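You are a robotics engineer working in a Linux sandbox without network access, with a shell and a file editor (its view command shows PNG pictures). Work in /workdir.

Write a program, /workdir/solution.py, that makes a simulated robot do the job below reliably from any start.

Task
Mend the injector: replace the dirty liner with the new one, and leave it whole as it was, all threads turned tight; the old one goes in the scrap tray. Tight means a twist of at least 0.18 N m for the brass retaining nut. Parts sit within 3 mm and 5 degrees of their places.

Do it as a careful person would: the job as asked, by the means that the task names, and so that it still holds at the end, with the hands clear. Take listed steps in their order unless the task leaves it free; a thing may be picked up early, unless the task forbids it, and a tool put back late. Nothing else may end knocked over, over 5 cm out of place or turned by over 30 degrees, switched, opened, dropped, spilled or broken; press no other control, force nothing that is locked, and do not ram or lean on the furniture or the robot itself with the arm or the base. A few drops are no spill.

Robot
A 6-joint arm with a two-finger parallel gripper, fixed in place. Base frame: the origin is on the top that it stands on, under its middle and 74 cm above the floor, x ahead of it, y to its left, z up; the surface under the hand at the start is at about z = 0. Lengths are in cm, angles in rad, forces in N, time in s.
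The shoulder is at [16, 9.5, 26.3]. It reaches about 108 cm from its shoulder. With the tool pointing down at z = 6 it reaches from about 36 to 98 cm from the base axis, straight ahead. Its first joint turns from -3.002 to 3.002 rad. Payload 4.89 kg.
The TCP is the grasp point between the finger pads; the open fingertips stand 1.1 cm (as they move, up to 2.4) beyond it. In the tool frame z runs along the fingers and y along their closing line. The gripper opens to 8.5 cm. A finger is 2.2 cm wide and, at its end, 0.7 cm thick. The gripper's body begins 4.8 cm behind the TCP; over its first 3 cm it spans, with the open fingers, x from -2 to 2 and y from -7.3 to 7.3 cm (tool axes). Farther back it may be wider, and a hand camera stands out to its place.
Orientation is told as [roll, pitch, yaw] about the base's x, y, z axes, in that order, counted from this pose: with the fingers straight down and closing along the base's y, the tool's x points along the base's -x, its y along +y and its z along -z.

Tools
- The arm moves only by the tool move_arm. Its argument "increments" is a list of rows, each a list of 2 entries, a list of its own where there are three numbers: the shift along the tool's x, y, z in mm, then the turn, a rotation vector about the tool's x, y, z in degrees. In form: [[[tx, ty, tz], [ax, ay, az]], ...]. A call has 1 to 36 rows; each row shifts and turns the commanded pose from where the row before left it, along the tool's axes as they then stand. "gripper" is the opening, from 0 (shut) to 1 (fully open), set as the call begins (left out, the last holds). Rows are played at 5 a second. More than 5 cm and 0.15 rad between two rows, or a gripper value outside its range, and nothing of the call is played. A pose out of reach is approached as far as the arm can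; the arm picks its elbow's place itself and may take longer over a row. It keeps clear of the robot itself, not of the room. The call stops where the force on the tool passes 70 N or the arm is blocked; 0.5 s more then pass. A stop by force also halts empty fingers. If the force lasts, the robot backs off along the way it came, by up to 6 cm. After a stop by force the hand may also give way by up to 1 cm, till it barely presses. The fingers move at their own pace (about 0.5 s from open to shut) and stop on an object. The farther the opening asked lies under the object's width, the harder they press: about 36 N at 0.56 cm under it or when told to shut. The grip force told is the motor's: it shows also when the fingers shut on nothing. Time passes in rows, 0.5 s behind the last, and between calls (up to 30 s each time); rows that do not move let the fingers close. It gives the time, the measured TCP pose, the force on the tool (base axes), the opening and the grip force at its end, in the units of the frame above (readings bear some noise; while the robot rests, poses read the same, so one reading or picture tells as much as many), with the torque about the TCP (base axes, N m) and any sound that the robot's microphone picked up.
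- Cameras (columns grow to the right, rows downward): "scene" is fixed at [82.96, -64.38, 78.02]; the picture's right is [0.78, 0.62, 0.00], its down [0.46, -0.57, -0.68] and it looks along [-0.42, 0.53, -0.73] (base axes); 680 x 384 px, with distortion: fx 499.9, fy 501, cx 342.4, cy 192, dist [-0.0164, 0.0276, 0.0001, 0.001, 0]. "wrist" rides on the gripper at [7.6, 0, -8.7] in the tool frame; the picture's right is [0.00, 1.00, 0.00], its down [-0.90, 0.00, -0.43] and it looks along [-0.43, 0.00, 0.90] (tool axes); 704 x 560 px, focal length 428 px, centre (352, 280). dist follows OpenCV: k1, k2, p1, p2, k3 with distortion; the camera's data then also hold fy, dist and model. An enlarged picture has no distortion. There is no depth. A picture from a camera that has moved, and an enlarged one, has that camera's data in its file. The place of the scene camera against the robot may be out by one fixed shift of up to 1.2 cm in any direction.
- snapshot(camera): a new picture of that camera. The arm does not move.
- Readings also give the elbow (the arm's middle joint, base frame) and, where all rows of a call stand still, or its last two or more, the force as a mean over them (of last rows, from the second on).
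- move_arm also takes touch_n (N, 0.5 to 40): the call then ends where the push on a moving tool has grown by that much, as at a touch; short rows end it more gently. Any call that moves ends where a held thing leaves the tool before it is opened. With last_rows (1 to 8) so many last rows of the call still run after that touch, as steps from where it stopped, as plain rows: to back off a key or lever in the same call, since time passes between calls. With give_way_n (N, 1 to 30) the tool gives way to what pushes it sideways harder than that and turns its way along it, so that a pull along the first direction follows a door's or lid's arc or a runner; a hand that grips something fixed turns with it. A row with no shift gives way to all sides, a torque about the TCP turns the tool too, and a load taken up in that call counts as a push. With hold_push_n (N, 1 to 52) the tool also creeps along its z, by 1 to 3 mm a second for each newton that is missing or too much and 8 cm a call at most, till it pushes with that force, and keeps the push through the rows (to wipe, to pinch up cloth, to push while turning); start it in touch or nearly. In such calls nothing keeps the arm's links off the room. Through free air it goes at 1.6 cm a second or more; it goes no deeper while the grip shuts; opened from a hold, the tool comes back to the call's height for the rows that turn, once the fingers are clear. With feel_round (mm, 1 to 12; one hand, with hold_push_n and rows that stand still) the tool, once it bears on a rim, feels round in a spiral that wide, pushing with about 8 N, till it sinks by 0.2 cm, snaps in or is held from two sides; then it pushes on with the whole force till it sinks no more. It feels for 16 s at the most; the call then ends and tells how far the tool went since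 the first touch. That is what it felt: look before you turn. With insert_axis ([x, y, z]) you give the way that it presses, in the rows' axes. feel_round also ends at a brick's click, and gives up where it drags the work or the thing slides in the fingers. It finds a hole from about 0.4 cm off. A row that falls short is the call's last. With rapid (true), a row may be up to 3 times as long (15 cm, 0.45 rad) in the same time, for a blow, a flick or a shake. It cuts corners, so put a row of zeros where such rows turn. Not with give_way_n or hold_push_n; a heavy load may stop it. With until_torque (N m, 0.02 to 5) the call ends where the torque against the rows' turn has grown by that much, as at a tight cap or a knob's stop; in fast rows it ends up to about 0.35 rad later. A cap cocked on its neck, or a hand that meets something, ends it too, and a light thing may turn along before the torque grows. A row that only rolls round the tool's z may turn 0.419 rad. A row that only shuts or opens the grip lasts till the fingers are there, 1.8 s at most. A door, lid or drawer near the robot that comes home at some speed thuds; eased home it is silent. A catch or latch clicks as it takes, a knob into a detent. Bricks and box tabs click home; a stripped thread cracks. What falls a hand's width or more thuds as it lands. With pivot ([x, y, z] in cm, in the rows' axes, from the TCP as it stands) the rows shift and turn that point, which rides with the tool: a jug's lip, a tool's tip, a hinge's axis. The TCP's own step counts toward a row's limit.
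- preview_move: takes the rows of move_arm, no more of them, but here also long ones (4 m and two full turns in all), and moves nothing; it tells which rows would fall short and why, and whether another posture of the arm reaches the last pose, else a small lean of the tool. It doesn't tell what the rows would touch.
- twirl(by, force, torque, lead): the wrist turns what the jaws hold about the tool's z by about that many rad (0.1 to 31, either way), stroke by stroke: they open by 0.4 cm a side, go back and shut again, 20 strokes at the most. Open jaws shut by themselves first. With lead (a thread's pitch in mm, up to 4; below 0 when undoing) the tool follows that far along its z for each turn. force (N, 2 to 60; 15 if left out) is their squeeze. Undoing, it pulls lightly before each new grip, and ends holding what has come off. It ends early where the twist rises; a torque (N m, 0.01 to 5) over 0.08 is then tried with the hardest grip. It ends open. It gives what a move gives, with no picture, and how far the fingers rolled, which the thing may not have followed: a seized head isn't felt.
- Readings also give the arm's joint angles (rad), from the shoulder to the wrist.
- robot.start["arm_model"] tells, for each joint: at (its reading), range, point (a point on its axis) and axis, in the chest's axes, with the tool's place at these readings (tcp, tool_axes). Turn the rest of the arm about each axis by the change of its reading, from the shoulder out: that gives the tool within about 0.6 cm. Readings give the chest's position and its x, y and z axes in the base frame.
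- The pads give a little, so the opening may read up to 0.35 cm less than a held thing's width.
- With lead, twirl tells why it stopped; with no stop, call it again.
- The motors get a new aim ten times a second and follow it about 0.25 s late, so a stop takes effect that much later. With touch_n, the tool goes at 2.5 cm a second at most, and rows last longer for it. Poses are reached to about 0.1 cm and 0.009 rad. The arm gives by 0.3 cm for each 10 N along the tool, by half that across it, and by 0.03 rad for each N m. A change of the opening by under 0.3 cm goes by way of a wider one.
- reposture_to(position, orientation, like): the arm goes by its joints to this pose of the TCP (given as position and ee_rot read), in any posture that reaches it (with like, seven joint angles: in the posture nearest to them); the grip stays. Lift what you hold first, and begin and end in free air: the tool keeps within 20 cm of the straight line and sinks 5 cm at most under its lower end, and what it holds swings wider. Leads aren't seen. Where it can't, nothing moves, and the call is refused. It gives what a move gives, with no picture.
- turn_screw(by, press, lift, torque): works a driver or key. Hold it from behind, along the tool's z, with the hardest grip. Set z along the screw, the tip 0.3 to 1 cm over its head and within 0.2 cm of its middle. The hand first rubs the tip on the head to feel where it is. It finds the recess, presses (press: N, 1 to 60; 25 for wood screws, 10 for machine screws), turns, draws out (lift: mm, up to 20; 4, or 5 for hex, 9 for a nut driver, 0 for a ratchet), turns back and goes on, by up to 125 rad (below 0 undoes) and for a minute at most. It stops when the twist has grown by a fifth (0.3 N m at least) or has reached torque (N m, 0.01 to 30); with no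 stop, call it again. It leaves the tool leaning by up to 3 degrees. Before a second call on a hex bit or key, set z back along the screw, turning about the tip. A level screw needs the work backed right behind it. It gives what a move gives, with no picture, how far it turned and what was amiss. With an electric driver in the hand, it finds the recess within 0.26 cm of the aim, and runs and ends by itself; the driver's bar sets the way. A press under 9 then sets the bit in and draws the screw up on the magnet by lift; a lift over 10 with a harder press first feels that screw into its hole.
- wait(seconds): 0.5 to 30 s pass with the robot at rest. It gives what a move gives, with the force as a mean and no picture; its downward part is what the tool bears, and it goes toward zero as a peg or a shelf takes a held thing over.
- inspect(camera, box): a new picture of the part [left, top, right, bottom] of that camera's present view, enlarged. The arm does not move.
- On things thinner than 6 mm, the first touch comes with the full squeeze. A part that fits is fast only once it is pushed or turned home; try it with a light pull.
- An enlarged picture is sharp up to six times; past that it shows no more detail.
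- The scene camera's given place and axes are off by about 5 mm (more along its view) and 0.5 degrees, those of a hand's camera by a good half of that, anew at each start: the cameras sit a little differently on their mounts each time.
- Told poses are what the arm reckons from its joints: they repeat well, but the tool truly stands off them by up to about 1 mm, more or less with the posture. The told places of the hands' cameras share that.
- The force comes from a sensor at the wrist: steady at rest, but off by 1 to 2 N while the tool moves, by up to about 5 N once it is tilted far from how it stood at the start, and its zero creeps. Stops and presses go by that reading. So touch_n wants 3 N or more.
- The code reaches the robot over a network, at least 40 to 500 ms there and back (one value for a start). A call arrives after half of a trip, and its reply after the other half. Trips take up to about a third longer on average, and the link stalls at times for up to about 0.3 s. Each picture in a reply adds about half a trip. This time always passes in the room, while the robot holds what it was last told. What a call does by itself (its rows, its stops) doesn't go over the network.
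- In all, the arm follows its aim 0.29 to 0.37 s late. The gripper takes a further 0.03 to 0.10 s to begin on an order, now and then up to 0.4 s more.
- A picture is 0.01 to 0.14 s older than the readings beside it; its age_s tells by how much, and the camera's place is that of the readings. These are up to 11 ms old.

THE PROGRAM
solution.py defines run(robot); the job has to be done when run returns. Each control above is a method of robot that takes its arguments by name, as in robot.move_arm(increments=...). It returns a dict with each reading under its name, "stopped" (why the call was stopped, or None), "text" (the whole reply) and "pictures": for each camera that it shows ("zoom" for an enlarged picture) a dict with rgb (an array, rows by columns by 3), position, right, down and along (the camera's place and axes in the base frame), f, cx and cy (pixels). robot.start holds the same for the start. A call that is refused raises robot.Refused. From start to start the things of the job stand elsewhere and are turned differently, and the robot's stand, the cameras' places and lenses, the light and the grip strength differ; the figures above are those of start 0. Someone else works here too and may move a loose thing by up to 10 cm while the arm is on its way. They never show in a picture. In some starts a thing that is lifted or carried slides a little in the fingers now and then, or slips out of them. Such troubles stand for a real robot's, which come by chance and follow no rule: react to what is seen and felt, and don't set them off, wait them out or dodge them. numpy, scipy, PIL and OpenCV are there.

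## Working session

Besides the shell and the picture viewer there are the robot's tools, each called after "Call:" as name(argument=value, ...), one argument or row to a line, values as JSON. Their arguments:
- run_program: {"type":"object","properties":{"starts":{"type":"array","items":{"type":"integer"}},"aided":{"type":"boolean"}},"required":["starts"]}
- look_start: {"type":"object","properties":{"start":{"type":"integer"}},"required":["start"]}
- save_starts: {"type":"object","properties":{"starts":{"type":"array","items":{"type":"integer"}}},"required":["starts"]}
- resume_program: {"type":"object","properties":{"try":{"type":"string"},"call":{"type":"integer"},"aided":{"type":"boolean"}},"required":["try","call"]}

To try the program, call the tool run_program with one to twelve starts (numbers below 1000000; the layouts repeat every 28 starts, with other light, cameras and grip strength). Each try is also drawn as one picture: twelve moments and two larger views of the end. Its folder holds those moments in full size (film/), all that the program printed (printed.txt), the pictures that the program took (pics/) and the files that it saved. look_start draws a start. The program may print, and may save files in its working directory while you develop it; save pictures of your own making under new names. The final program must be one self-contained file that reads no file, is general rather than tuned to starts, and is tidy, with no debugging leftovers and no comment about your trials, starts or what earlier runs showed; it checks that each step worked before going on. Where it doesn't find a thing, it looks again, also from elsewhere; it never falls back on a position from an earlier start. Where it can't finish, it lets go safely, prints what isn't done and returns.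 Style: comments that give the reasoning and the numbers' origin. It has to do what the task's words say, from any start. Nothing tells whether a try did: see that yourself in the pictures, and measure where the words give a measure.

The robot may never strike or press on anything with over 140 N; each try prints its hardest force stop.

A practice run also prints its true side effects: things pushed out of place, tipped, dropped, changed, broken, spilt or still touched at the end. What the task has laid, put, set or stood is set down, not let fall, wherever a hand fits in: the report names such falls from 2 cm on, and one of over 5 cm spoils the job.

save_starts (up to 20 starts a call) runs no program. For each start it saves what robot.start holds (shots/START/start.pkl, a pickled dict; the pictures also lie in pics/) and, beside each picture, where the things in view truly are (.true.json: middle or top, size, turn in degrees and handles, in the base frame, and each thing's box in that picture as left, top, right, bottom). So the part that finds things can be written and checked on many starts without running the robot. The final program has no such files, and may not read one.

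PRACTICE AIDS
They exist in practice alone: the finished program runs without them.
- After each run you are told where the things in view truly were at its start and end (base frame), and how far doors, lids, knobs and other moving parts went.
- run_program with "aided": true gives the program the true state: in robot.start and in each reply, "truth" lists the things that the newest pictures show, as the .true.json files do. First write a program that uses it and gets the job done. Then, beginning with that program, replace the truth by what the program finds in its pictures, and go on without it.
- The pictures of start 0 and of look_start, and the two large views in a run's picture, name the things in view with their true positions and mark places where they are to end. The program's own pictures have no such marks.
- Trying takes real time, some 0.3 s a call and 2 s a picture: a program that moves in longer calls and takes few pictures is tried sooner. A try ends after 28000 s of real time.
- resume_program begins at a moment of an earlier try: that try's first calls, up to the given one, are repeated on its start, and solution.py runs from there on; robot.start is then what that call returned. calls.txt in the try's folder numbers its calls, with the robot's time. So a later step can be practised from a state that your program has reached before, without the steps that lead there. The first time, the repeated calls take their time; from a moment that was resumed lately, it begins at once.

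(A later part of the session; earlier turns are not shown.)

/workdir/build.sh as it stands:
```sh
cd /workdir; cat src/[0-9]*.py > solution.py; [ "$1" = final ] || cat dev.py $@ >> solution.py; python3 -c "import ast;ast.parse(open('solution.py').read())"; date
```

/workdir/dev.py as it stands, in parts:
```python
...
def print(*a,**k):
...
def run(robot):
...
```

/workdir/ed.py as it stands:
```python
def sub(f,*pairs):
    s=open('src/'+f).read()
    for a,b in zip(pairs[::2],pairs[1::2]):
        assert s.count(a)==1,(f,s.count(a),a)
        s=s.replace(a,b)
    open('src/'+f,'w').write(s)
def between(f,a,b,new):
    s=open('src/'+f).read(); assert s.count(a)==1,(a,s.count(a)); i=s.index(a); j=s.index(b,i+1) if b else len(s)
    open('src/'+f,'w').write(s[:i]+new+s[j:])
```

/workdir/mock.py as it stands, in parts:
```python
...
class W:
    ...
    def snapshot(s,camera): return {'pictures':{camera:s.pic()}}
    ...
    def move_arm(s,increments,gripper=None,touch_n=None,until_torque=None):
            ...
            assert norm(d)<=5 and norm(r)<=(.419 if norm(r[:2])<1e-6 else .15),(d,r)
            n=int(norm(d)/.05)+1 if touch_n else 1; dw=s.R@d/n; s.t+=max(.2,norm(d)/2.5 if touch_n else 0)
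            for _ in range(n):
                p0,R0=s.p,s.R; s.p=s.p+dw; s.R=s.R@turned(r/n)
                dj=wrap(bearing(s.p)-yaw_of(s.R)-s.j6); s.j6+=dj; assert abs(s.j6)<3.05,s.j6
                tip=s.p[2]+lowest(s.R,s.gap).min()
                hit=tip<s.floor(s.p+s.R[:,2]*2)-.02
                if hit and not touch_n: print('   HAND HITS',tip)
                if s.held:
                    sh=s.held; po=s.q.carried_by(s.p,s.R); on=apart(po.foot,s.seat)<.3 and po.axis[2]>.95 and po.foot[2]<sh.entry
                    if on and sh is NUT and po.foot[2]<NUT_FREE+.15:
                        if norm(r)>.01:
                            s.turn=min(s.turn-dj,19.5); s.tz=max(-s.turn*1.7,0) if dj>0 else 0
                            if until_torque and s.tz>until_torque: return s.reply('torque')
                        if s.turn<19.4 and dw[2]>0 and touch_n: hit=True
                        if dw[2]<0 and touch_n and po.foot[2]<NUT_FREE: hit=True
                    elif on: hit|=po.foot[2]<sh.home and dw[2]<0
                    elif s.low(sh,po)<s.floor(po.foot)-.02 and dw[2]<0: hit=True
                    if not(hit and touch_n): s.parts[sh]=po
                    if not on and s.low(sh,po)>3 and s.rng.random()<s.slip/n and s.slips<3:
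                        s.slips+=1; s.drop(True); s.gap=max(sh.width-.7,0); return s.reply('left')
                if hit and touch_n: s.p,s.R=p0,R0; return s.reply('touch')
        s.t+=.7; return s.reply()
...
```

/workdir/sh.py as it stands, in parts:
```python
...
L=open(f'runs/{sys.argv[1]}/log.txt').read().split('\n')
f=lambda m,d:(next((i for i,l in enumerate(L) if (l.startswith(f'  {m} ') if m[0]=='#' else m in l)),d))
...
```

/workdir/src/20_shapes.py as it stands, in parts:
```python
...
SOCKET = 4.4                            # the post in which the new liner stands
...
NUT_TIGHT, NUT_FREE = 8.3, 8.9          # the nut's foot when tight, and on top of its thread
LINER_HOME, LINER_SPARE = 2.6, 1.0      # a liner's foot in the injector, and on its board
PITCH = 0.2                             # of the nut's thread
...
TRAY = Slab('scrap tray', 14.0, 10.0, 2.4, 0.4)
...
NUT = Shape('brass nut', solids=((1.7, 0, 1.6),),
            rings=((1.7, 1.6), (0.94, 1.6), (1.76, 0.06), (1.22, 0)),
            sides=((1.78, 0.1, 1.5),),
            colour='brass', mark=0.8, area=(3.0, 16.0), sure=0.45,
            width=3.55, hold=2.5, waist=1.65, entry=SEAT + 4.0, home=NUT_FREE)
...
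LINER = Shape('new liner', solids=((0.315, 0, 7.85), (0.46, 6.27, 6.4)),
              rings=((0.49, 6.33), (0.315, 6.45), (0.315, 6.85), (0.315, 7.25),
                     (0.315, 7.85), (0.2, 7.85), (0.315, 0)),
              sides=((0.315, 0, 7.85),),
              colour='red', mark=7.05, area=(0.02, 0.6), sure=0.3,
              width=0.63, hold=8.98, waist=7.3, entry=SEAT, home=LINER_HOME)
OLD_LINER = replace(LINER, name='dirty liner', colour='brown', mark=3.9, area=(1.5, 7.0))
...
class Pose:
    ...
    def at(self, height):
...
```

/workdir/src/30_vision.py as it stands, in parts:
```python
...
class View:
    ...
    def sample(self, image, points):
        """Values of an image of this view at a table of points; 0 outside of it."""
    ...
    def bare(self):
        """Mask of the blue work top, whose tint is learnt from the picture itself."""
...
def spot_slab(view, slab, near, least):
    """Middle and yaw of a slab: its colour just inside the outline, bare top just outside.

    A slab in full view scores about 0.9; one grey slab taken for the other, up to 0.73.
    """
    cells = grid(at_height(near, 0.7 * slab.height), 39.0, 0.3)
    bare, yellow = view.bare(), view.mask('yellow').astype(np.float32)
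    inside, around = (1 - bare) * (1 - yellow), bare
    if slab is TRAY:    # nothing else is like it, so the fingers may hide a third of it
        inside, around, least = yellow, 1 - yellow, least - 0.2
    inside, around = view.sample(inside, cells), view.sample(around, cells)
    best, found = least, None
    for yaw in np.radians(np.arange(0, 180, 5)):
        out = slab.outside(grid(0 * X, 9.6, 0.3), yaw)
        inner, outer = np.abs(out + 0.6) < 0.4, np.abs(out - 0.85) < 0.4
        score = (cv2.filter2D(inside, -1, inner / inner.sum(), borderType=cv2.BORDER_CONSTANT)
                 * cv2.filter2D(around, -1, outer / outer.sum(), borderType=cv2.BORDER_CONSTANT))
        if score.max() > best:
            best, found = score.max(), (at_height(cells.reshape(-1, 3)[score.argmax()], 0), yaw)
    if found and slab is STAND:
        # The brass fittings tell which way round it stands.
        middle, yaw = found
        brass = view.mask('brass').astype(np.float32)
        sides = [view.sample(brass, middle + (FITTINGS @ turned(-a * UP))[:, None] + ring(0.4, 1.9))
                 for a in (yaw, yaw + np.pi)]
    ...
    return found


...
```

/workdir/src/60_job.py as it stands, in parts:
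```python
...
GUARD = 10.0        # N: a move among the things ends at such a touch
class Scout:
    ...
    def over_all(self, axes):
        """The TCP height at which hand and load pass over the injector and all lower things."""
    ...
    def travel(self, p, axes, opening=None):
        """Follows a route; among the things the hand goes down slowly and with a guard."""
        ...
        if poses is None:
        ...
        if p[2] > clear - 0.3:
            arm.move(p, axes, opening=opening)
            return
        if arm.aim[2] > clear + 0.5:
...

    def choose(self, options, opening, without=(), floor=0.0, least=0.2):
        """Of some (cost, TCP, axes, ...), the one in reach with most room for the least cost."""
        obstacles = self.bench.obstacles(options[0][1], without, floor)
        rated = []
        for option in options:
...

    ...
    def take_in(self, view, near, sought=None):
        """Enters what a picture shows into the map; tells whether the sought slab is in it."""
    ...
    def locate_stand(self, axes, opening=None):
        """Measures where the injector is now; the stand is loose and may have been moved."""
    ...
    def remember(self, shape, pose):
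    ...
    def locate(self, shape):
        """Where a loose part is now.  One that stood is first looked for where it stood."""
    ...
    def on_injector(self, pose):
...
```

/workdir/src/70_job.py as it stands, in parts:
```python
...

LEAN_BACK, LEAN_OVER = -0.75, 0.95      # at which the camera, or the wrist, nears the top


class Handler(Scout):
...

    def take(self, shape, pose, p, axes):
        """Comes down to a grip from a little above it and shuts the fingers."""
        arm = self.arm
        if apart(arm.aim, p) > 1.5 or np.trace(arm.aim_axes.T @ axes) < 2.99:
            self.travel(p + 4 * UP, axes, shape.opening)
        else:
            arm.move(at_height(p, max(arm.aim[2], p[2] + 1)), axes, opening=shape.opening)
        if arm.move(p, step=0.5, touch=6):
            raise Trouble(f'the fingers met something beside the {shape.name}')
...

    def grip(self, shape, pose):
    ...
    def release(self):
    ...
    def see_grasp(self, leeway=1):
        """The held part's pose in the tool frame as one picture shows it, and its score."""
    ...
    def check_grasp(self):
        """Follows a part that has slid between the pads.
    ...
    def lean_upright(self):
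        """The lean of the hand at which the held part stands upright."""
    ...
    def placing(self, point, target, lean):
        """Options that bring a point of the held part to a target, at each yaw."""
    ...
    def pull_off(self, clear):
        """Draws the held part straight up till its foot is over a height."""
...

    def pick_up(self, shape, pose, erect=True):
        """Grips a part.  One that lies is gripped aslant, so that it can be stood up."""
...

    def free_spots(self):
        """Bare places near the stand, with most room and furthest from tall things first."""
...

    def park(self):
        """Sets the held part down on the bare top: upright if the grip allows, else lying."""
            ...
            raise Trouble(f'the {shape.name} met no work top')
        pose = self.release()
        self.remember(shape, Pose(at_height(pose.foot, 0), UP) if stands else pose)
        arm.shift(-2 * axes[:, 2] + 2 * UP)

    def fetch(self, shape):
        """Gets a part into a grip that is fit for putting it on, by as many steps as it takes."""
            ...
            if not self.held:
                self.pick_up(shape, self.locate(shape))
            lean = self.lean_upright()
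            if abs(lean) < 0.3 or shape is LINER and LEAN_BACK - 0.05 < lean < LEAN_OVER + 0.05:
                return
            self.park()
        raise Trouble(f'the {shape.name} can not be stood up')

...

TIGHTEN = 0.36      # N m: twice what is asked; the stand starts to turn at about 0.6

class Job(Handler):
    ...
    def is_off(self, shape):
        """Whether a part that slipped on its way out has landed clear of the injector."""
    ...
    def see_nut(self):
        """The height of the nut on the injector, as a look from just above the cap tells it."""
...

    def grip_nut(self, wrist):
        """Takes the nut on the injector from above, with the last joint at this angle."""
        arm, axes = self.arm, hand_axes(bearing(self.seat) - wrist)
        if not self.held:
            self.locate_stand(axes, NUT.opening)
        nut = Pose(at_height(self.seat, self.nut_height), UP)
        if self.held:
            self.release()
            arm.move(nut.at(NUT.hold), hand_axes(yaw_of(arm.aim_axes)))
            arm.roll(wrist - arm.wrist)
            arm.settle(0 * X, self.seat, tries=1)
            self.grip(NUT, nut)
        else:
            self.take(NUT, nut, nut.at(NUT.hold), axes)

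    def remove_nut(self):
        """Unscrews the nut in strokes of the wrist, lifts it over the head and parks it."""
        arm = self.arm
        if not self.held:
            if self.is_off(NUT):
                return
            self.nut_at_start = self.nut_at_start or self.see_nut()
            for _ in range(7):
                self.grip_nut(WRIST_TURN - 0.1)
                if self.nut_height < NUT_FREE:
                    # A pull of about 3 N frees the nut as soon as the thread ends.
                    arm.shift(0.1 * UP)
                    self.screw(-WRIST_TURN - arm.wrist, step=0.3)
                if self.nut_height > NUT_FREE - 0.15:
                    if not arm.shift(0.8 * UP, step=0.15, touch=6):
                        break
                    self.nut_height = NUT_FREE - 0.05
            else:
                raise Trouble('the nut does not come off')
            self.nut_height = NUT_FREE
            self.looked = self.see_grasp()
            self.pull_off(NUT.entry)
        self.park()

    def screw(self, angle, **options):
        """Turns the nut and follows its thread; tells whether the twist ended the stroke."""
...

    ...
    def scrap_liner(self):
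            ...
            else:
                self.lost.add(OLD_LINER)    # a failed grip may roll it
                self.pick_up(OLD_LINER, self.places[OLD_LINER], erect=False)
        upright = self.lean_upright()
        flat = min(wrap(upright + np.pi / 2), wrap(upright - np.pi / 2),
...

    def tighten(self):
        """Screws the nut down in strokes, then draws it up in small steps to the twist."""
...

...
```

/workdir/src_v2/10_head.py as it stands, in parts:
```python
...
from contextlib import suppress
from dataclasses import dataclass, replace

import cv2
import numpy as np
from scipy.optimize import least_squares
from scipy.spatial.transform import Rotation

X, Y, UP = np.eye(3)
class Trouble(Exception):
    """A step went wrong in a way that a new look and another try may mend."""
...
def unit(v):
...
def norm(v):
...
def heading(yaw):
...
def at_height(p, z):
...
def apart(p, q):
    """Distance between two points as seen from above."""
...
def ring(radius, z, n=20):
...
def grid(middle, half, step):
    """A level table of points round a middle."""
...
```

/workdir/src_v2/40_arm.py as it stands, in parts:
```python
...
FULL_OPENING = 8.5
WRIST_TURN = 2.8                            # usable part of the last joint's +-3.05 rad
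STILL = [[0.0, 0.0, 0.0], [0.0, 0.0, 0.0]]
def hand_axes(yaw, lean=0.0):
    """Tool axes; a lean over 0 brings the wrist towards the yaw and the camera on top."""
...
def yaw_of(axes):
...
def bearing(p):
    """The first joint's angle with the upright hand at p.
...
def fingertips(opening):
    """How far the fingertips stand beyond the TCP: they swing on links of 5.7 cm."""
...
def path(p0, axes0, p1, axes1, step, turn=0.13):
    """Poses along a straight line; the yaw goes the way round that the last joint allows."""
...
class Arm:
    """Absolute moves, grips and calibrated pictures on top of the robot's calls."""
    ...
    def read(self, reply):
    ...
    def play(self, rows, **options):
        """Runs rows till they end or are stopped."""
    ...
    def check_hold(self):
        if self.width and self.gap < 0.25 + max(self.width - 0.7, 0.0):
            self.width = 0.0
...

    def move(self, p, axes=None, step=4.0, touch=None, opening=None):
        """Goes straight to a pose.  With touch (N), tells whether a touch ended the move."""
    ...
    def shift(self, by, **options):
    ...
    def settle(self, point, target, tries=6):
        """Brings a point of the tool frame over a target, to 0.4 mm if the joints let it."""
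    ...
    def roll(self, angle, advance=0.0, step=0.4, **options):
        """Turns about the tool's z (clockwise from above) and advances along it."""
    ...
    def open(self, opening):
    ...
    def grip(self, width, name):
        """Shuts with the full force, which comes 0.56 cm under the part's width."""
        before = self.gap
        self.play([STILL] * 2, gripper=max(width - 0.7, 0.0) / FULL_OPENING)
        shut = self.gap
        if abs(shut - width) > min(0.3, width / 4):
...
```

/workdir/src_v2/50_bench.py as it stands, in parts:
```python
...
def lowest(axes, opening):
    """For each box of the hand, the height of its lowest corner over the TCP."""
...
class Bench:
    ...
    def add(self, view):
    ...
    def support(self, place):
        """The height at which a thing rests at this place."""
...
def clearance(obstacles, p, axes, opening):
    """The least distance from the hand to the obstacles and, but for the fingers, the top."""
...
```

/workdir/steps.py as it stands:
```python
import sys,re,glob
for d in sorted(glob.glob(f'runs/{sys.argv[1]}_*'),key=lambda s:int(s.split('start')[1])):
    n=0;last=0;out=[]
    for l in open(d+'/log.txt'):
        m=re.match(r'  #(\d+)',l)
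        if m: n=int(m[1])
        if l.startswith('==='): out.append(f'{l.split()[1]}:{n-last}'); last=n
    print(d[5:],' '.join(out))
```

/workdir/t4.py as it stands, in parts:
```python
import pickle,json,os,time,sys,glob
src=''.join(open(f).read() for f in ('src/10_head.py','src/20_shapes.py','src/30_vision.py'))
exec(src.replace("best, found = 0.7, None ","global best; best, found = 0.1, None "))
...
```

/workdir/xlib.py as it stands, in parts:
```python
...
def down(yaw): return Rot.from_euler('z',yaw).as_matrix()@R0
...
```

```bash
cd /workdir && cat > /tmp/e.py <<'E'
import sys; sys.path.insert(0,'/workdir')
from ed import *
sub('10_head.py',"from scipy.spatial.transform","from scipy.spatial import KDTree\nfrom scipy.spatial.transform")
sub('30_vision.py',"""    if slab is TRAY:    # nothing else is like it, so the fingers may hide a third of it
        inside, around, least = yellow, 1 - yellow, least - 0.2
""","""    if slab is TRAY:    # the fingers may hide a third of it; wooden floor scores under 0.5
        inside, around, least = yellow, (1 - yellow + bare) / 2, least - 0.2
""")
sub('40_arm.py',"self.gap < 0.25 + max(self.width - 0.7, 0.0):","self.gap < max(self.width - 0.45, 0.25):",
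'''        """Shuts with the full force, which comes 0.56 cm under the part's width."""
        before = self.gap
        self.play([STILL] * 2, gripper=max(width - 0.7, 0.0) / FULL_OPENING)
''','''        """Shuts with the full force; the opening then tells whether it is on the part."""
        before = self.gap
        self.play([STILL] * 2, gripper=0.0)
''')
sub('70_job.py',
'''    def take(self, shape, pose, p, axes):
        """Comes down to a grip from a little above it and shuts the fingers."""
        arm = self.arm
''','''    def take(self, shape, pose, p, axes, opening=None):
        """Comes down to a grip from a little above it and shuts the fingers."""
        arm, opening = self.arm, opening or shape.opening
''',"self.travel(p + 4 * UP, axes, shape.opening)","self.travel(p + 4 * UP, axes, opening)",
"axes, opening=shape.opening)\n        if arm.move(p, step=0.5","axes, opening=opening)\n        if arm.move(p, step=0.5")
between('70_job.py','    def pick_up(','    def free_spots','''    def grips(self, shape, pose, floor, erect):
        """Options for gripping a part.  One that lies is gripped aslant, to be stood up."""
        tilt = np.arccos(np.clip(pose.axis[2], -1, 1))
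        yaws, waists = self.yaws(pose.foot), [shape.waist]
        if 0.15 < tilt < np.pi - 0.15:
            yaws = np.arctan2(pose.axis[1], pose.axis[0]) + np.array([0, np.pi])
            # A liner may be taken anywhere below its O-ring, to be laid where there is room.
            waists += [3.9, 2.5, 1.0] * (shape.width < 1)
        for yaw, waist, lean in product(yaws, waists, LEANS):
            axes = hand_axes(yaw, lean)
            towards_top = 1 if pose.axis @ heading(yaw) >= 0 or tilt > 3 else -1
            left = lean - towards_top * tilt        # the lean at which it will be upright
            if tilt < 0.15:
                p = pose.at(shape.hold - fingertips(shape.width))
                cost = 4 * abs(left)
            elif lean * towards_top >= -0.5:
                # The pads' lowest corner goes beside the part's waist, 0.12 cm over the top.
                p = pose.at(waist)
                p[2] = max(p[2] - (0.8 if tilt > 3 else shape.width / 2 + 0.15), floor) + 0.12
                stands = LEAN_BACK <= left <= LEAN_OVER and waist == shape.waist
                cost = abs(left) + 3 * (not stands) if erect else 1.5 * abs(lean)
            else:
                continue
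            tip = axes @ np.array([-1.1 * np.clip(lean / 0.8, -1, 1), 0, fingertips(shape.width)])
            yield cost, p - at_height(tip, lowest(axes, shape.width)[0]), axes

    def pick_up(self, shape, erect=True):
        """Finds a part, grips it however it lies and lifts it clear of what is round it."""
        for _ in range(4):
            pose = self.locate(shape)
            floor = self.bench.support(pose.at(shape.length / 2))
            options = list(self.grips(shape, pose, floor, erect))
            without = [shape.name, 'injector'] if self.on_injector(pose) else [shape.name]
            if pose.axis[2] <= 0.99:
                self.lost.add(shape)    # a lying part may roll at any touch
            for opening in (shape.opening, shape.width + 0.7):
                with suppress(NoWay):
                    p, axes = self.choose(options, opening, without, floor, least=0.05)
                    self.take(shape, pose, p, axes, opening)
                    rise = SOCKET - LINER_SPARE if shape is LINER else 1.0
                    self.pull_off(shape.entry if self.on_injector(pose) else pose.foot[2] + rise)
                    return
            self.nudge(shape, pose, floor)
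        raise Trouble(f'the fingers can not get round the {shape.name}')

    def nudge(self, shape, pose, floor):
        """Pushes a part by 4 cm with the shut fingers, to where it has more room."""
        body, middle = self.bench.clouds[shape.name], pose.at(shape.length / 2)
        obstacles = self.bench.obstacles(middle, [shape.name], floor)
        nearest, options = KDTree(obstacles), []
        for way, lean, turn in product(ring(1.0, 0, 16), (0.0, 0.4), np.arange(4) * np.pi / 2):
            room = [nearest.query(body + s * way)[0].min() for s in range(5)]
            axes = hand_axes(np.arctan2(way[1], way[0]) + turn, lean)
            p = middle + (((body - middle) @ way).min() - 1.4) * way - fingertips(0) * axes[:, 2]
            p[2] = floor + 0.15 - lowest(axes, 0)[0]
            if min(room) > min(room[0], 0.6) - 0.15 and clearance(obstacles, p + 4 * way, axes, 0):
                options.append((lean - 2 * min(room[-1], 3), p, axes, way))
        p, axes, way = self.choose(options, 0, floor=floor, least=0.05)
        self.lost.add(shape)
        self.travel(p, axes, 0)
        self.arm.shift(4.3 * way, step=0.4, touch=4)
        self.arm.shift(3 * UP - 0.3 * way, touch=GUARD)

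''')
sub('10_head.py',"from dataclasses import dataclass, replace\n","from dataclasses import dataclass, replace\nfrom itertools import product\n")
sub('70_job.py',"nears the top\n","nears the top\nLEANS = (-0.75, -0.5, -0.25, 0.0, 0.25, 0.5, 0.7, 0.85)\n",
"""                self.pick_up(shape, self.locate(shape))
            lean = self.lean_upright()
            if abs(lean) < 0.3 or shape is LINER and LEAN_BACK - 0.05 < lean < LEAN_OVER + 0.05:
                return
""","""                self.pick_up(shape)
            lean, pads = self.lean_upright(), fingertips(shape.width) * UP
            by_its_top = (pads - self.grasp.foot) @ self.grasp.axis > 6.0
            if abs(lean) < 0.3 or by_its_top and LEAN_BACK - 0.05 < lean < LEAN_OVER + 0.05:
                return
""",
"""                self.lost.add(OLD_LINER)    # a failed grip may roll it
                self.pick_up(OLD_LINER, self.places[OLD_LINER], erect=False)
""","""                self.pick_up(OLD_LINER, erect=False)
""")
between('70_job.py','    def park(self)','    def fetch','''    def find_room(self, height, lean):
        """Takes the held part's middle over a spot that is seen to be bare now."""
        taken = []
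        for spot in self.free_spots()[:600:6]:
            if len(taken) < 4 and all(apart(spot, other) > 6 for other in taken):
                with suppress(NoWay):
                    options = self.placing(self.held.length / 2, spot + height * UP, lean)
                    p, axes = self.choose(options, self.held.opening)
                    self.travel(at_height(p, self.over_all(axes)), axes)
                    view = self.arm.snapshot()
                    if view.sample(view.bare(), grid(spot, 2.5, 0.5)).mean() > 0.6:
                        return spot, p, axes
                    self.take_in(view, spot)
                taken.append(spot)
        raise Trouble(f'there is no room for the {self.held.name}')

    def park(self):
        """Sets the held part down on the bare top: upright if the grip allows, else lying."""
        arm, shape = self.arm, self.held
        upright = self.lean_upright()
        stands = LEAN_BACK - 0.05 < upright < LEAN_OVER + 0.05 and shape.width > 1
        turn = 0 if stands else -np.copysign(np.pi / 2, upright)
        height = shape.length / 2 if stands else shape.width / 2
        spot, p, axes = self.find_room(height, upright + turn)
        self.travel(p + 2.5 * UP, axes)
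        self.check_grasp()
        axes = hand_axes(yaw_of(axes), self.lean_upright() + turn)
        arm.move(spot + (height + 1.0) * UP - axes @ self.grasp.at(shape.length / 2), axes)
        if not arm.shift(-2.0 * UP, step=0.2, touch=4):
            raise Trouble(f'the {shape.name} met no work top')
        pose = self.release()
        self.remember(shape, Pose(at_height(pose.foot, 0), UP) if stands else pose)
        arm.shift(-2 * axes[:, 2] + 2 * UP)

''')
between('70_job.py','    def grip_nut(','    def screw(','''    def grip_nut(self, wrist):
        """Takes the nut on the injector from above, with the last joint at this angle."""
        arm, axes = self.arm, hand_axes(bearing(self.seat) - wrist)
        # A side load at the end of a stroke means that the stand may have been dragged.
        centred = self.held and norm(arm.force[:2]) < 3.5
        if self.held:
            self.release()
        if not centred:
            self.locate_stand(axes, NUT.opening)
        nut = Pose(at_height(self.seat, self.nut_height), UP)
        if centred:
            arm.move(nut.at(NUT.hold), hand_axes(yaw_of(arm.aim_axes)))
            arm.roll(wrist - arm.wrist)
            arm.settle(0 * X, self.seat, tries=2)
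            self.grip(NUT, nut)
        else:
            self.take(NUT, nut, nut.at(NUT.hold), axes)

    def remove_nut(self):
        """Unscrews the nut in strokes of the wrist, lifts it over the head and parks it."""
        arm = self.arm
        if not self.held:
            if self.is_off(NUT):
                return
            self.nut_at_start = self.nut_at_start or self.see_nut()
            for _ in range(7):
                self.grip_nut(WRIST_TURN - 0.1)
                if self.nut_height < NUT_FREE:
                    # A push of about 3 N steadies the stand.  In the last turn a pull of as
                    # much frees the nut as soon as the thread ends.
                    arm.shift((0.1 if self.nut_height > NUT_FREE - PITCH else -0.1) * UP)
                    self.screw(-WRIST_TURN - arm.wrist, step=0.3, until_torque=0.5)
                if self.nut_height > NUT_FREE - 0.05:
                    if not arm.shift(0.8 * UP, step=0.15, touch=6):
                        break
                    self.nut_height = NUT_FREE - 0.05
            else:
                raise Trouble('the nut does not come off')
            self.nut_height = NUT_FREE
            self.looked = self.see_grasp()
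            self.pull_off(NUT.entry)
        self.park()

''')
between('70_job.py','    def tighten(self)','        self.release()\n        if self.see_nut','''    def draw_up(self, idle):
        """Turns the seated nut on in small steps and gives the greatest twist that it took.

        The pads of a weak grip creep round the nut instead; the twist then has a peak every
        0.52 rad, at each corner of the knurl.
        """
        arm, peak = self.arm, 0.0
        for _ in range(20):
            if peak >= TWIST_SOUGHT or arm.wrist > WRIST_TURN + 0.15:
                break
            self.screw(0.04)
            peak = max(peak, arm.twist - idle)
        return peak

    def tighten(self):
        """Screws the nut down in strokes, draws it up to the twist and sees that it is down."""
        arm = self.arm
        for _ in range(10):
            if not self.held or arm.wrist > 0:
                self.grip_nut(0.1 - WRIST_TURN)
            idle = arm.twist
            arm.shift(-0.05 * UP)
            # The stop comes 0.35 s late and the twist grows by 1.7 N m a radian, so the
            # stroke that may end the thread goes at 0.4 rad a second.
            step = 0.25 if self.nut_height - PITCH > NUT_TIGHT + 0.05 else 0.08
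            if self.screw(WRIST_TURN - arm.wrist, step=step, until_torque=0.1):
                twist = self.draw_up(idle)
                if twist >= TWIST_ENOUGH:
                    break
        else:
            raise Trouble('the nut does not get tight')
''')
sub('70_job.py',"TIGHTEN = 0.36      # N m: twice what is asked; the stand starts to turn at about 0.6",
"""# N m.  0.18 is asked, a reading may be 0.04 off, and the stand starts to turn at about 0.6.
TWIST_ENOUGH, TWIST_SOUGHT = 0.25, 0.33""")
sub('60_job.py','''        """Of some (cost, TCP, axes, ...), the one in reach with most room for the least cost."""
        obstacles = self.bench.obstacles(options[0][1], without, floor)
''','''        """Of some (cost, TCP, axes, ...), the one in reach with most room for the least cost."""
        obstacles = self.bench.obstacles(options[0][1] if options else self.seat, without, floor)
''')
E
python3 /tmp/e.py; python3 - <<'E'
s=open('/workdir/mock.py').read()
s=s.replace("s.gap=max(sh.width-.7,0); return","s.gap=0; return")
s=s.replace("""                if s.held:
                    sh=s.held; po=s.q""","""                if not s.held and s.gap<.1 and abs(dw[2])<1e-6 and touch_n:
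                    for sh,po in s.parts.items():
                        t=s.p+s.R[:,2]*2.3
                        if po.foot[2]<3.5 and tip<1.6 and min(apart(t,po.at(z)) for z in np.linspace(0,sh.length,12))<1.1+sh.width/2:
                            c=po.at(sh.length/2); s.parts[sh]=Pose(po.foot+dw+(s.floor(c+dw)-s.floor(c))*UP,po.axis)
                if s.held:
                    sh=s.held; po=s.q""")
open('/workdir/mock.py','w').write(s)
E
python3 mock.py 0 30 0.012 2>&1 | grep -v 'mended\|tight at\|slipped from' | cut -c1-150 | tr '\n' '|' | sed 's/|--/\n/g' | cut -c1-420
```

```text
-- 0|   slip brass nut [ 39.72 -25.4    0.  ] [0. 0. 1.]|   True 151 285
 1|   slip dirty liner [ 44.75 -31.25   1.61] [-0.43  0.9   0.  ]|   True 164 308
 2|   True 144 275
 3|   slip brass nut [ 55.4  -18.04   1.6 ] [-0. -0. -1.]|   slip brass nut [42.54 -6.92  1.6 ] [-0. -0. -1.]|   True 225 432
 4|   slip dirty liner [ 38.48 -33.08   0.42] [0.29 0.96 0.  ]|   True 164 308
 5|   slip brass nut [ 49.3  -16.17   0.  ] [0. 0. 1.]|   slip septum head [ 55.22 -38.8    1.  ] [-0.48 -0.88  0.  ]|   slip new liner [ 55.88 -33.99   0.42] [-0.73  0.68  0.  ]|   True 236 471
 6|   slip brass nut [ 44.75 -27.43   1.2 ] [0. 0. 1.]|   True 150 277
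 7|   slip brass nut [ 45.56 -17.71   1.6 ] [-0. -0. -1.]|   True 183 351
 8|   slip brass nut [ 45.98 -13.55   0.  ] [0. 0. 1.]|   True 156 288
 9|   slip brass nut [ 59.61 -21.38   1.77] [-0.6  0.8  0. ]|   True 182 349
 10|   slip new liner [ 57.63 -18.34   0.42] [-0.11 -0.99  0.  ]|While putting the new liner in: the new liner can not be stood up.|   slip new liner [ 32.67 -33.99   0.42] [ 0.53 -0.85  0.  ]|   slip new liner [ 37.4  -32.45   0.42] [ 0.52 -0.86  0.  ]|Not done: putting the new liner in, putting the head back, putting the nut back, tightening the nut|   False 259 551
 11|   True 144 275
 12|   slip brass nut [ 50.98 -32.64   0.  ] [0. 0. 1.]|   slip brass nut [ 52.23 -35.6    1.6 ] [-0. -0. -1.]|While putting the nut back: the brass nut can not be stood up.|   slip brass nut [ 43.91 -16.62   1.77] [-0.88 -0.47  0.  ]|   True 374 730
 13|   slip brass nut [ 52.88 -16.33   0.  ] [0. 0. 1.]|   True 156 292
 14|   slip dirty liner [ 27.93 -17.74   0.42] [0.99 0.14 0.  ]|   True 158 292
 15|   True 144 275
 16|   slip dirty liner [ 39.06 -20.4    0.42] [-0.34 -0.94  0.  ]|   True 159 298
 17|   slip brass nut [ 51.94 -20.75   1.2 ] [0. 0. 1.]|   slip dirty liner [ 22.96 -37.75   0.42] [0.88 0.48 0.  ]|   slip new liner [ 70.22 -25.76   1.42] [-0.91 -0.43  0.  ]|   True 189 366
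 18|   slip brass nut [ 50.64 -18.5    1.77] [-0.76 -0.65  0.  ]|While putting the nut back: there is no clear way for the hand.|While putting the nut back: there is no clear way for the hand.|While putting the nut back: there is no clear way for the hand.|While putting the nut back: there is no clear way for the hand.|Not done: putting the nut back, tightening the nut|   False 133 230
 19|   slip dirty liner [ 40.7  -32.06   0.42] [-0.52  0.85  0.  ]|   True 166 314
 20|   slip brass nut [ 54.07 -26.52   1.2 ] [0. 0. 1.]|   slip dirty liner [ 35.86 -27.67   0.42] [0.64 0.77 0.  ]|   ORING 6.25 7.800000000000001|   slip dirty liner [ 36.91 -20.15   0.42] [ 0.16 -0.99  0.  ]|While scrapping the dirty liner: there is no clear way for the hand.|While scrapping the dirty liner: there is no clear way for the hand.|Not done: scrapping the dirty liner, putting the new liner in, putting 
 21|   slip brass nut [ 48.69 -15.21   1.6 ] [-0. -0. -1.]|   slip septum head [ 48.22 -33.18   1.  ] [1.   0.02 0.  ]|   True 236 454
 22|   slip dirty liner [ 35.94 -22.     0.82] [-0.74 -0.67  0.  ]|   True 147 280
 23|   True 144 275
 24|   slip dirty liner [ 32.07 -27.67   0.82] [-0.15  0.99  0.  ]|   slip septum head [ 47.1  -28.07   2.2 ] [ 0.4  -0.92  0.  ]|   slip brass nut [54.17 -7.46  1.77] [-0.25  0.97  0.  ]|   True 214 404
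 25|   True 157 295
 26|   slip brass nut [ 57.04 -17.48   1.77] [-0.42 -0.91  0.  ]|   True 193 372
 27|   True 144 275
 28|   True 144 275
 29|   slip septum head [ 47.61 -34.86   0.  ] [0. 0. 1.]|   slip new liner [ 72.77 -26.88   1.42] [-0.98  0.2   0.  ]|While putting the new liner in: the new liner can not be stood up.|While putting the new liner in: the new liner can not be stood up.|While putting the new liner in: the new liner can not be stood up.|Not done: putting the new liner in, putting the head back, putting the nut back, tightening the nut|
```

```bash
cd /workdir && cat > mdbg.py <<'E'
import mock,sys
from mock import *
def wrap_(name,f):
    o=getattr(Job,name)
    def g(j,*a,**k):
        r=o(j,*a,**k); print('     ',name,f(j,r,*a)); return r
    setattr(Job,name,g)
wrap_('take',lambda j,r,sh,po,p,ax,*a:(sh.name,po.foot,po.axis,'lean',round(np.arcsin(-(ax[2,0])*-1),2),'upright',round(j.lean_upright(),2),'along',round((fingertips(sh.width)*UP-j.grasp.foot)@j.grasp.axis,2)))
wrap_('nudge',lambda j,r,*a:mock.w.parts[a[0]].foot)
mock.w=W(int(sys.argv[1]),0.012); run(mock.w)
E
python3 mdbg.py 29 | tail -22 | head -14 | cut -c1-200;  python3 mdbg.py 12 | tail -18 | cut -c1-200
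```

```text
      take ('new liner', array([ 67. , -25.4,   1. ]), array([0., 0., 1.]), 'lean', np.float64(0.0), 'upright', np.float64(0.0), 'along', np.float64(6.58))
   slip new liner [ 72.77 -26.88   1.42] [-0.98  0.2   0.  ]
While putting the new liner in: the part slipped from the fingers.
      take ('new liner', array([ 72.77, -26.88,   1.42]), array([-0.98,  0.2 ,  0.  ]), 'lean', np.float64(0.25), 'upright', np.float64(1.82), 'along', np.float64(1.33))
      take ('new liner', array([ 60.51, -38.25,   0.42]), array([-0.9 ,  0.45,  0.  ]), 'lean', np.float64(-0.25), 'upright', np.float64(1.32), 'along', np.float64(0.67))
      take ('new liner', array([ 60.49, -38.3 ,   0.42]), array([-0.89,  0.46,  0.  ]), 'lean', np.float64(-0.25), 'upright', np.float64(1.32), 'along', np.float64(0.67))
      take ('new liner', array([ 60.46, -38.35,   0.42]), array([-0.88,  0.47,  0.  ]), 'lean', np.float64(-0.25), 'upright', np.float64(1.32), 'along', np.float64(0.67))
      take ('new liner', array([ 60.43, -38.4 ,   0.42]), array([-0.87,  0.48,  0.  ]), 'lean', np.float64(-0.25), 'upright', np.float64(1.32), 'along', np.float64(0.67))
While putting the new liner in: the new liner can not be stood up.
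      take ('new liner', array([ 60.41, -38.45,   0.42]), array([-0.87,  0.5 ,  0.  ]), 'lean', np.float64(-0.25), 'upright', np.float64(1.32), 'along', np.float64(0.67))
      take ('new liner', array([ 60.38, -38.49,   0.42]), array([-0.86,  0.51,  0.  ]), 'lean', np.float64(-0.25), 'upright', np.float64(1.32), 'along', np.float64(0.67))
      take ('new liner', array([ 60.36, -38.53,   0.42]), array([-0.86,  0.52,  0.  ]), 'lean', np.float64(-0.25), 'upright', np.float64(1.32), 'along', np.float64(0.67))
      take ('new liner', array([ 60.33, -38.57,   0.42]), array([-0.85,  0.53,  0.  ]), 'lean', np.float64(-0.25), 'upright', np.float64(1.32), 'along', np.float64(0.67))
      take ('new liner', array([ 60.31, -38.61,   0.42]), array([-0.84,  0.54,  0.  ]), 'lean', np.float64(-0.25), 'upright', np.float64(1.32), 'along', np.float64(0.67))
      take ('brass nut', array([ 52.23, -35.6 ,   1.6 ]), array([-0., -0., -1.]), 'lean', np.float64(0.85), 'upright', np.float64(-2.29), 'along', np.float64(0.65))
      take ('brass nut', array([ 48.94, -13.43,   1.77]), array([ 0.7 , -0.71,  0.  ]), 'lean', np.float64(0.0), 'upright', np.float64(-1.57), 'along', np.float64(1.65))
      take ('brass nut', array([ 49.29, -13.23,   1.77]), array([ 0.26, -0.97,  0.  ]), 'lean', np.float64(0.0), 'upright', np.float64(-1.57), 'along', np.float64(1.65))
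      take ('brass nut', array([ 49.28, -13.23,   1.77]), array([ 0.27, -0.96,  0.  ]), 'lean', np.float64(0.0), 'upright', np.float64(-1.57), 'along', np.float64(1.65))
      take ('brass nut', array([ 49.27, -13.23,   1.77]), array([ 0.28, -0.96,  0.  ]), 'lean', np.float64(0.0), 'upright', np.float64(-1.57), 'along', np.float64(1.65))
While putting the nut back: the brass nut can not be stood up.
      take ('brass nut', array([ 49.26, -13.24,   1.77]), array([ 0.29, -0.96,  0.  ]), 'lean', np.float64(0.0), 'upright', np.float64(-1.57), 'along', np.float64(1.65))
      take ('brass nut', array([ 49.26, -13.24,   1.77]), array([ 0.31, -0.95,  0.  ]), 'lean', np.float64(0.0), 'upright', np.float64(-1.57), 'along', np.float64(1.65))
      take ('brass nut', array([ 49.25, -13.24,   1.77]), array([ 0.32, -0.95,  0.  ]), 'lean', np.float64(0.0), 'upright', np.float64(-1.57), 'along', np.float64(1.65))
      take ('brass nut', array([ 49.24, -13.24,   1.77]), array([ 0.33, -0.94,  0.  ]), 'lean', np.float64(0.0), 'upright', np.float64(-1.57), 'along', np.float64(1.65))
      take ('brass nut', array([ 49.23, -13.25,   1.77]), array([ 0.34, -0.94,  0.  ]), 'lean', np.float64(0.0), 'upright', np.float64(-1.57), 'along', np.float64(1.65))
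   slip brass nut [ 43.91 -16.62   1.77] [-0.88 -0.47  0.  ]
While putting the nut back: the part slipped from the fingers.
      nudge [ 39.61 -16.62   1.77]
      take ('brass nut', array([ 39.61, -16.62,   1.77]), array([-0.88, -0.47,  0.  ]), 'lean', np.float64(-0.75), 'upright', np.float64(0.82), 'along', np.float64(0.9))
      take ('brass nut', array([ 49.5, -14. ,   0. ]), array([0., 0., 1.]), 'lean', np.float64(0.0), 'upright', np.float64(0.0), 'along', np.float64(0.23))
The nut is tight at 0.36 N m.
The injector is mended.
```

```bash
cd /workdir && cat > /tmp/e.py <<'E'
import sys; sys.path.insert(0,'/workdir')
from ed import *
sub('70_job.py',"abs(left) + 3 * (not stands) if","abs(left) + 10 * (not stands) if",
"""                    options = self.placing(self.held.length / 2, spot + height * UP, lean)
                    p, axes = self.choose(options, self.held.opening)
""","""                    # A part that is laid gets its top outwards, where the wrist will need room.
                    outwards = unit(at_height(spot - self.seat, 0))
                    options = [(-4 * outwards @ axes @ self.grasp.axis, p, axes) for _, p, axes
                               in self.placing(self.held.length / 2, spot + height * UP, lean)]
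                    p, axes = self.choose(options, self.held.opening)
""")
E
python3 /tmp/e.py; cat >> mdbg.py <<'E'
E
sed -i 's/^mock.w=W/import traceback\n_r=Job.recover\ndef rec(j,t):\n    print("        ",[f.name for f in traceback.extract_tb(t.__traceback__)]); _r(j,t)\nJob.recover=rec\nmock.w=W/' mdbg.py; python3 mdbg.py 18 | tail -4 | cut -c1-200;  python3 mdbg.py 20 | tail -8 | cut -c1-200
```

```text
         ['work', 'refit_nut', 'fetch', 'pick_up', 'g', 'nudge', 'choose']
While putting the nut back: there is no clear way for the hand.
         ['work', 'refit_nut', 'fetch', 'pick_up', 'g', 'nudge', 'choose']
Not done: putting the nut back, tightening the nut
   slip dirty liner [ 36.91 -20.15   0.42] [ 0.16 -0.99  0.  ]
While scrapping the dirty liner: the part slipped from the fingers.
         ['work', 'scrap_liner', 'travel', 'move', 'check_hold']
While scrapping the dirty liner: there is no clear way for the hand.
         ['work', 'scrap_liner', 'pick_up', 'g', 'nudge', 'choose']
While scrapping the dirty liner: there is no clear way for the hand.
         ['work', 'scrap_liner', 'pick_up', 'g', 'nudge', 'choose']
Not done: scrapping the dirty liner, putting the new liner in, putting the head back, putting the nut back, tightening the nut
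```

```bash
cd /workdir && cat > /tmp/e.py <<'E'
import sys; sys.path.insert(0,'/workdir')
from ed import *
sub('70_job.py',"            p[2] = floor + 0.15 - lowest(axes, 0)[0]\n            if min(room)","            p[2] = max(floor + 0.15, middle[2] - 0.4) - lowest(axes, 0)[0]\n            if min(room)")
E
python3 /tmp/e.py; python3 mock.py 0 45 0.012 2>&1 | grep -v 'mended\|tight at\|slipped from' | cut -c1-150 | tr '\n' '|' | sed 's/|--/\n/g' | grep -E 'False|While|FALL|HITS|POOR|ORING|Error' | cut -c1-420
cat > drop.py <<'E'

# ---------------- deliberate drops (practice only)
def _install(plan):
    _mv=Arm.move; st={'step':None,'job':None,'done':set()}
    _rng=np.random.default_rng(SEED[0])
    for m in ('remove_nut','remove_head','scrap_liner','insert_liner','refit_head','refit_nut','tighten'):
        def mk(f,m):
            def g(j): st['step'],st['job']=m,j; return f(j)
            return g
        setattr(Job,m,mk(getattr(Job,m),m))
    def move(arm,p,axes=None,**k):
        j=st['job']
        if j and j.held and st['step'] in plan and st['step'] not in st['done'] and apart(arm.aim,p)>6 and not k:
            st['done'].add(st['step']); ax=arm.aim_axes if axes is None else axes
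            way=path(arm.aim,arm.aim_axes,p,ax,0.5); q,a=way[int(_rng.random()*len(way))]
            _mv(arm,q,a); L('DROP',j.held.name,q)
            arm.play([STILL],gripper=(arm.width+0.5)/8.5); arm.play([STILL]*2,gripper=0.0); arm.check_hold()
        return _mv(arm,p,axes,**k)
    Arm.move=move
SEED=[0]; _run2=run
def run(robot):
    SEED[0]=int(robot.start['pictures']['wrist']['rgb'].sum())+SALT
    r=np.random.default_rng(SEED[0]); plan=PLAN(r); L('PLAN',plan); _install(plan); _run2(robot)
E
cat > plan.py <<'E'
SALT=0
PLAN=lambda r:list(r.choice(['remove_nut','remove_head','scrap_liner','insert_liner','refit_head','refit_nut'],3,replace=False))
E
sh build.sh drop.py plan.py
```

```text
 20|   slip brass nut [ 54.07 -26.52   1.2 ] [0. 0. 1.]|   slip dirty liner [ 35.86 -27.67   0.42] [0.64 0.77 0.  ]|   ORING 6.25 7.800000000000001|   slip dirty liner [ 36.91 -20.15   0.42] [ 0.16 -0.99  0.  ]|While scrapping the dirty liner: there is no clear way for the hand.|While scrapping the dirty liner: there is no clear way for the hand.|Not done: scrapping the dirty liner, putting the new liner in, putting 
 30|   slip dirty liner [ 49.44 -31.92   0.42] [0.91 0.42 0.  ]|While scrapping the dirty liner: there is no clear way for the hand.|While scrapping the dirty liner: there is no clear way for the hand.|While scrapping the dirty liner: there is no clear way for the hand.|Not done: scrapping the dirty liner, putting the new liner in, putting the head back, putting the nut back, tightening the nut|   False 105 193
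 32|   slip brass nut [ 51.89 -14.39   1.6 ] [-0. -0. -1.]|   slip new liner [ 52.2  -14.7    0.42] [ 0.3  -0.95  0.  ]|   slip new liner [ 29.33 -29.94   0.42] [1.   0.04 0.  ]|While putting the new liner in: there is no clear way for the hand.|While putting the new liner in: there is no clear way for the hand.|Not done: putting the new liner in, putting the head back, putting the nut back, tightening the nut|   Fal
 33|   slip dirty liner [ 42.59 -22.27   0.42] [-0.52 -0.85  0.  ]|   slip dirty liner [ 25.79 -25.37   0.82] [0.09 1.   0.  ]|   ORING 6.2 7.800000000000001|   slip brass nut [ 48.1  -16.73   1.6 ] [-0. -0. -1.]|   True 255 493
 35|   slip brass nut [ 42.64 -24.78   2.97] [ 0.83 -0.56  0.  ]|   slip dirty liner [ 45.5  -34.43   0.42] [0.85 0.53 0.  ]|While putting the nut back: the fingers can not get round the brass nut.|While putting the nut back: the fingers can not get round the brass nut.|While putting the nut back: the fingers can not get round the brass nut.|While putting the nut back: the fingers can not get round the brass nut.|Not
 37|   slip brass nut [ 43.39 -17.24   1.6 ] [-0. -0. -1.]|   slip brass nut [ 53.8  -10.87   1.6 ] [-0. -0. -1.]|   slip brass nut [ 45.17 -19.29   0.  ] [0. 0. 1.]|While putting the nut back: there is no clear way for the hand.|While putting the nut back: there is no clear way for the hand.|Not done: putting the nut back, tightening the nut|   False 192 361
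 39|   slip dirty liner [ 50.2  -17.39   0.42] [0. 1. 0.]|   ORING 6.2 7.800000000000001|   True 164 309
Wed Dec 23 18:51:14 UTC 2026
```

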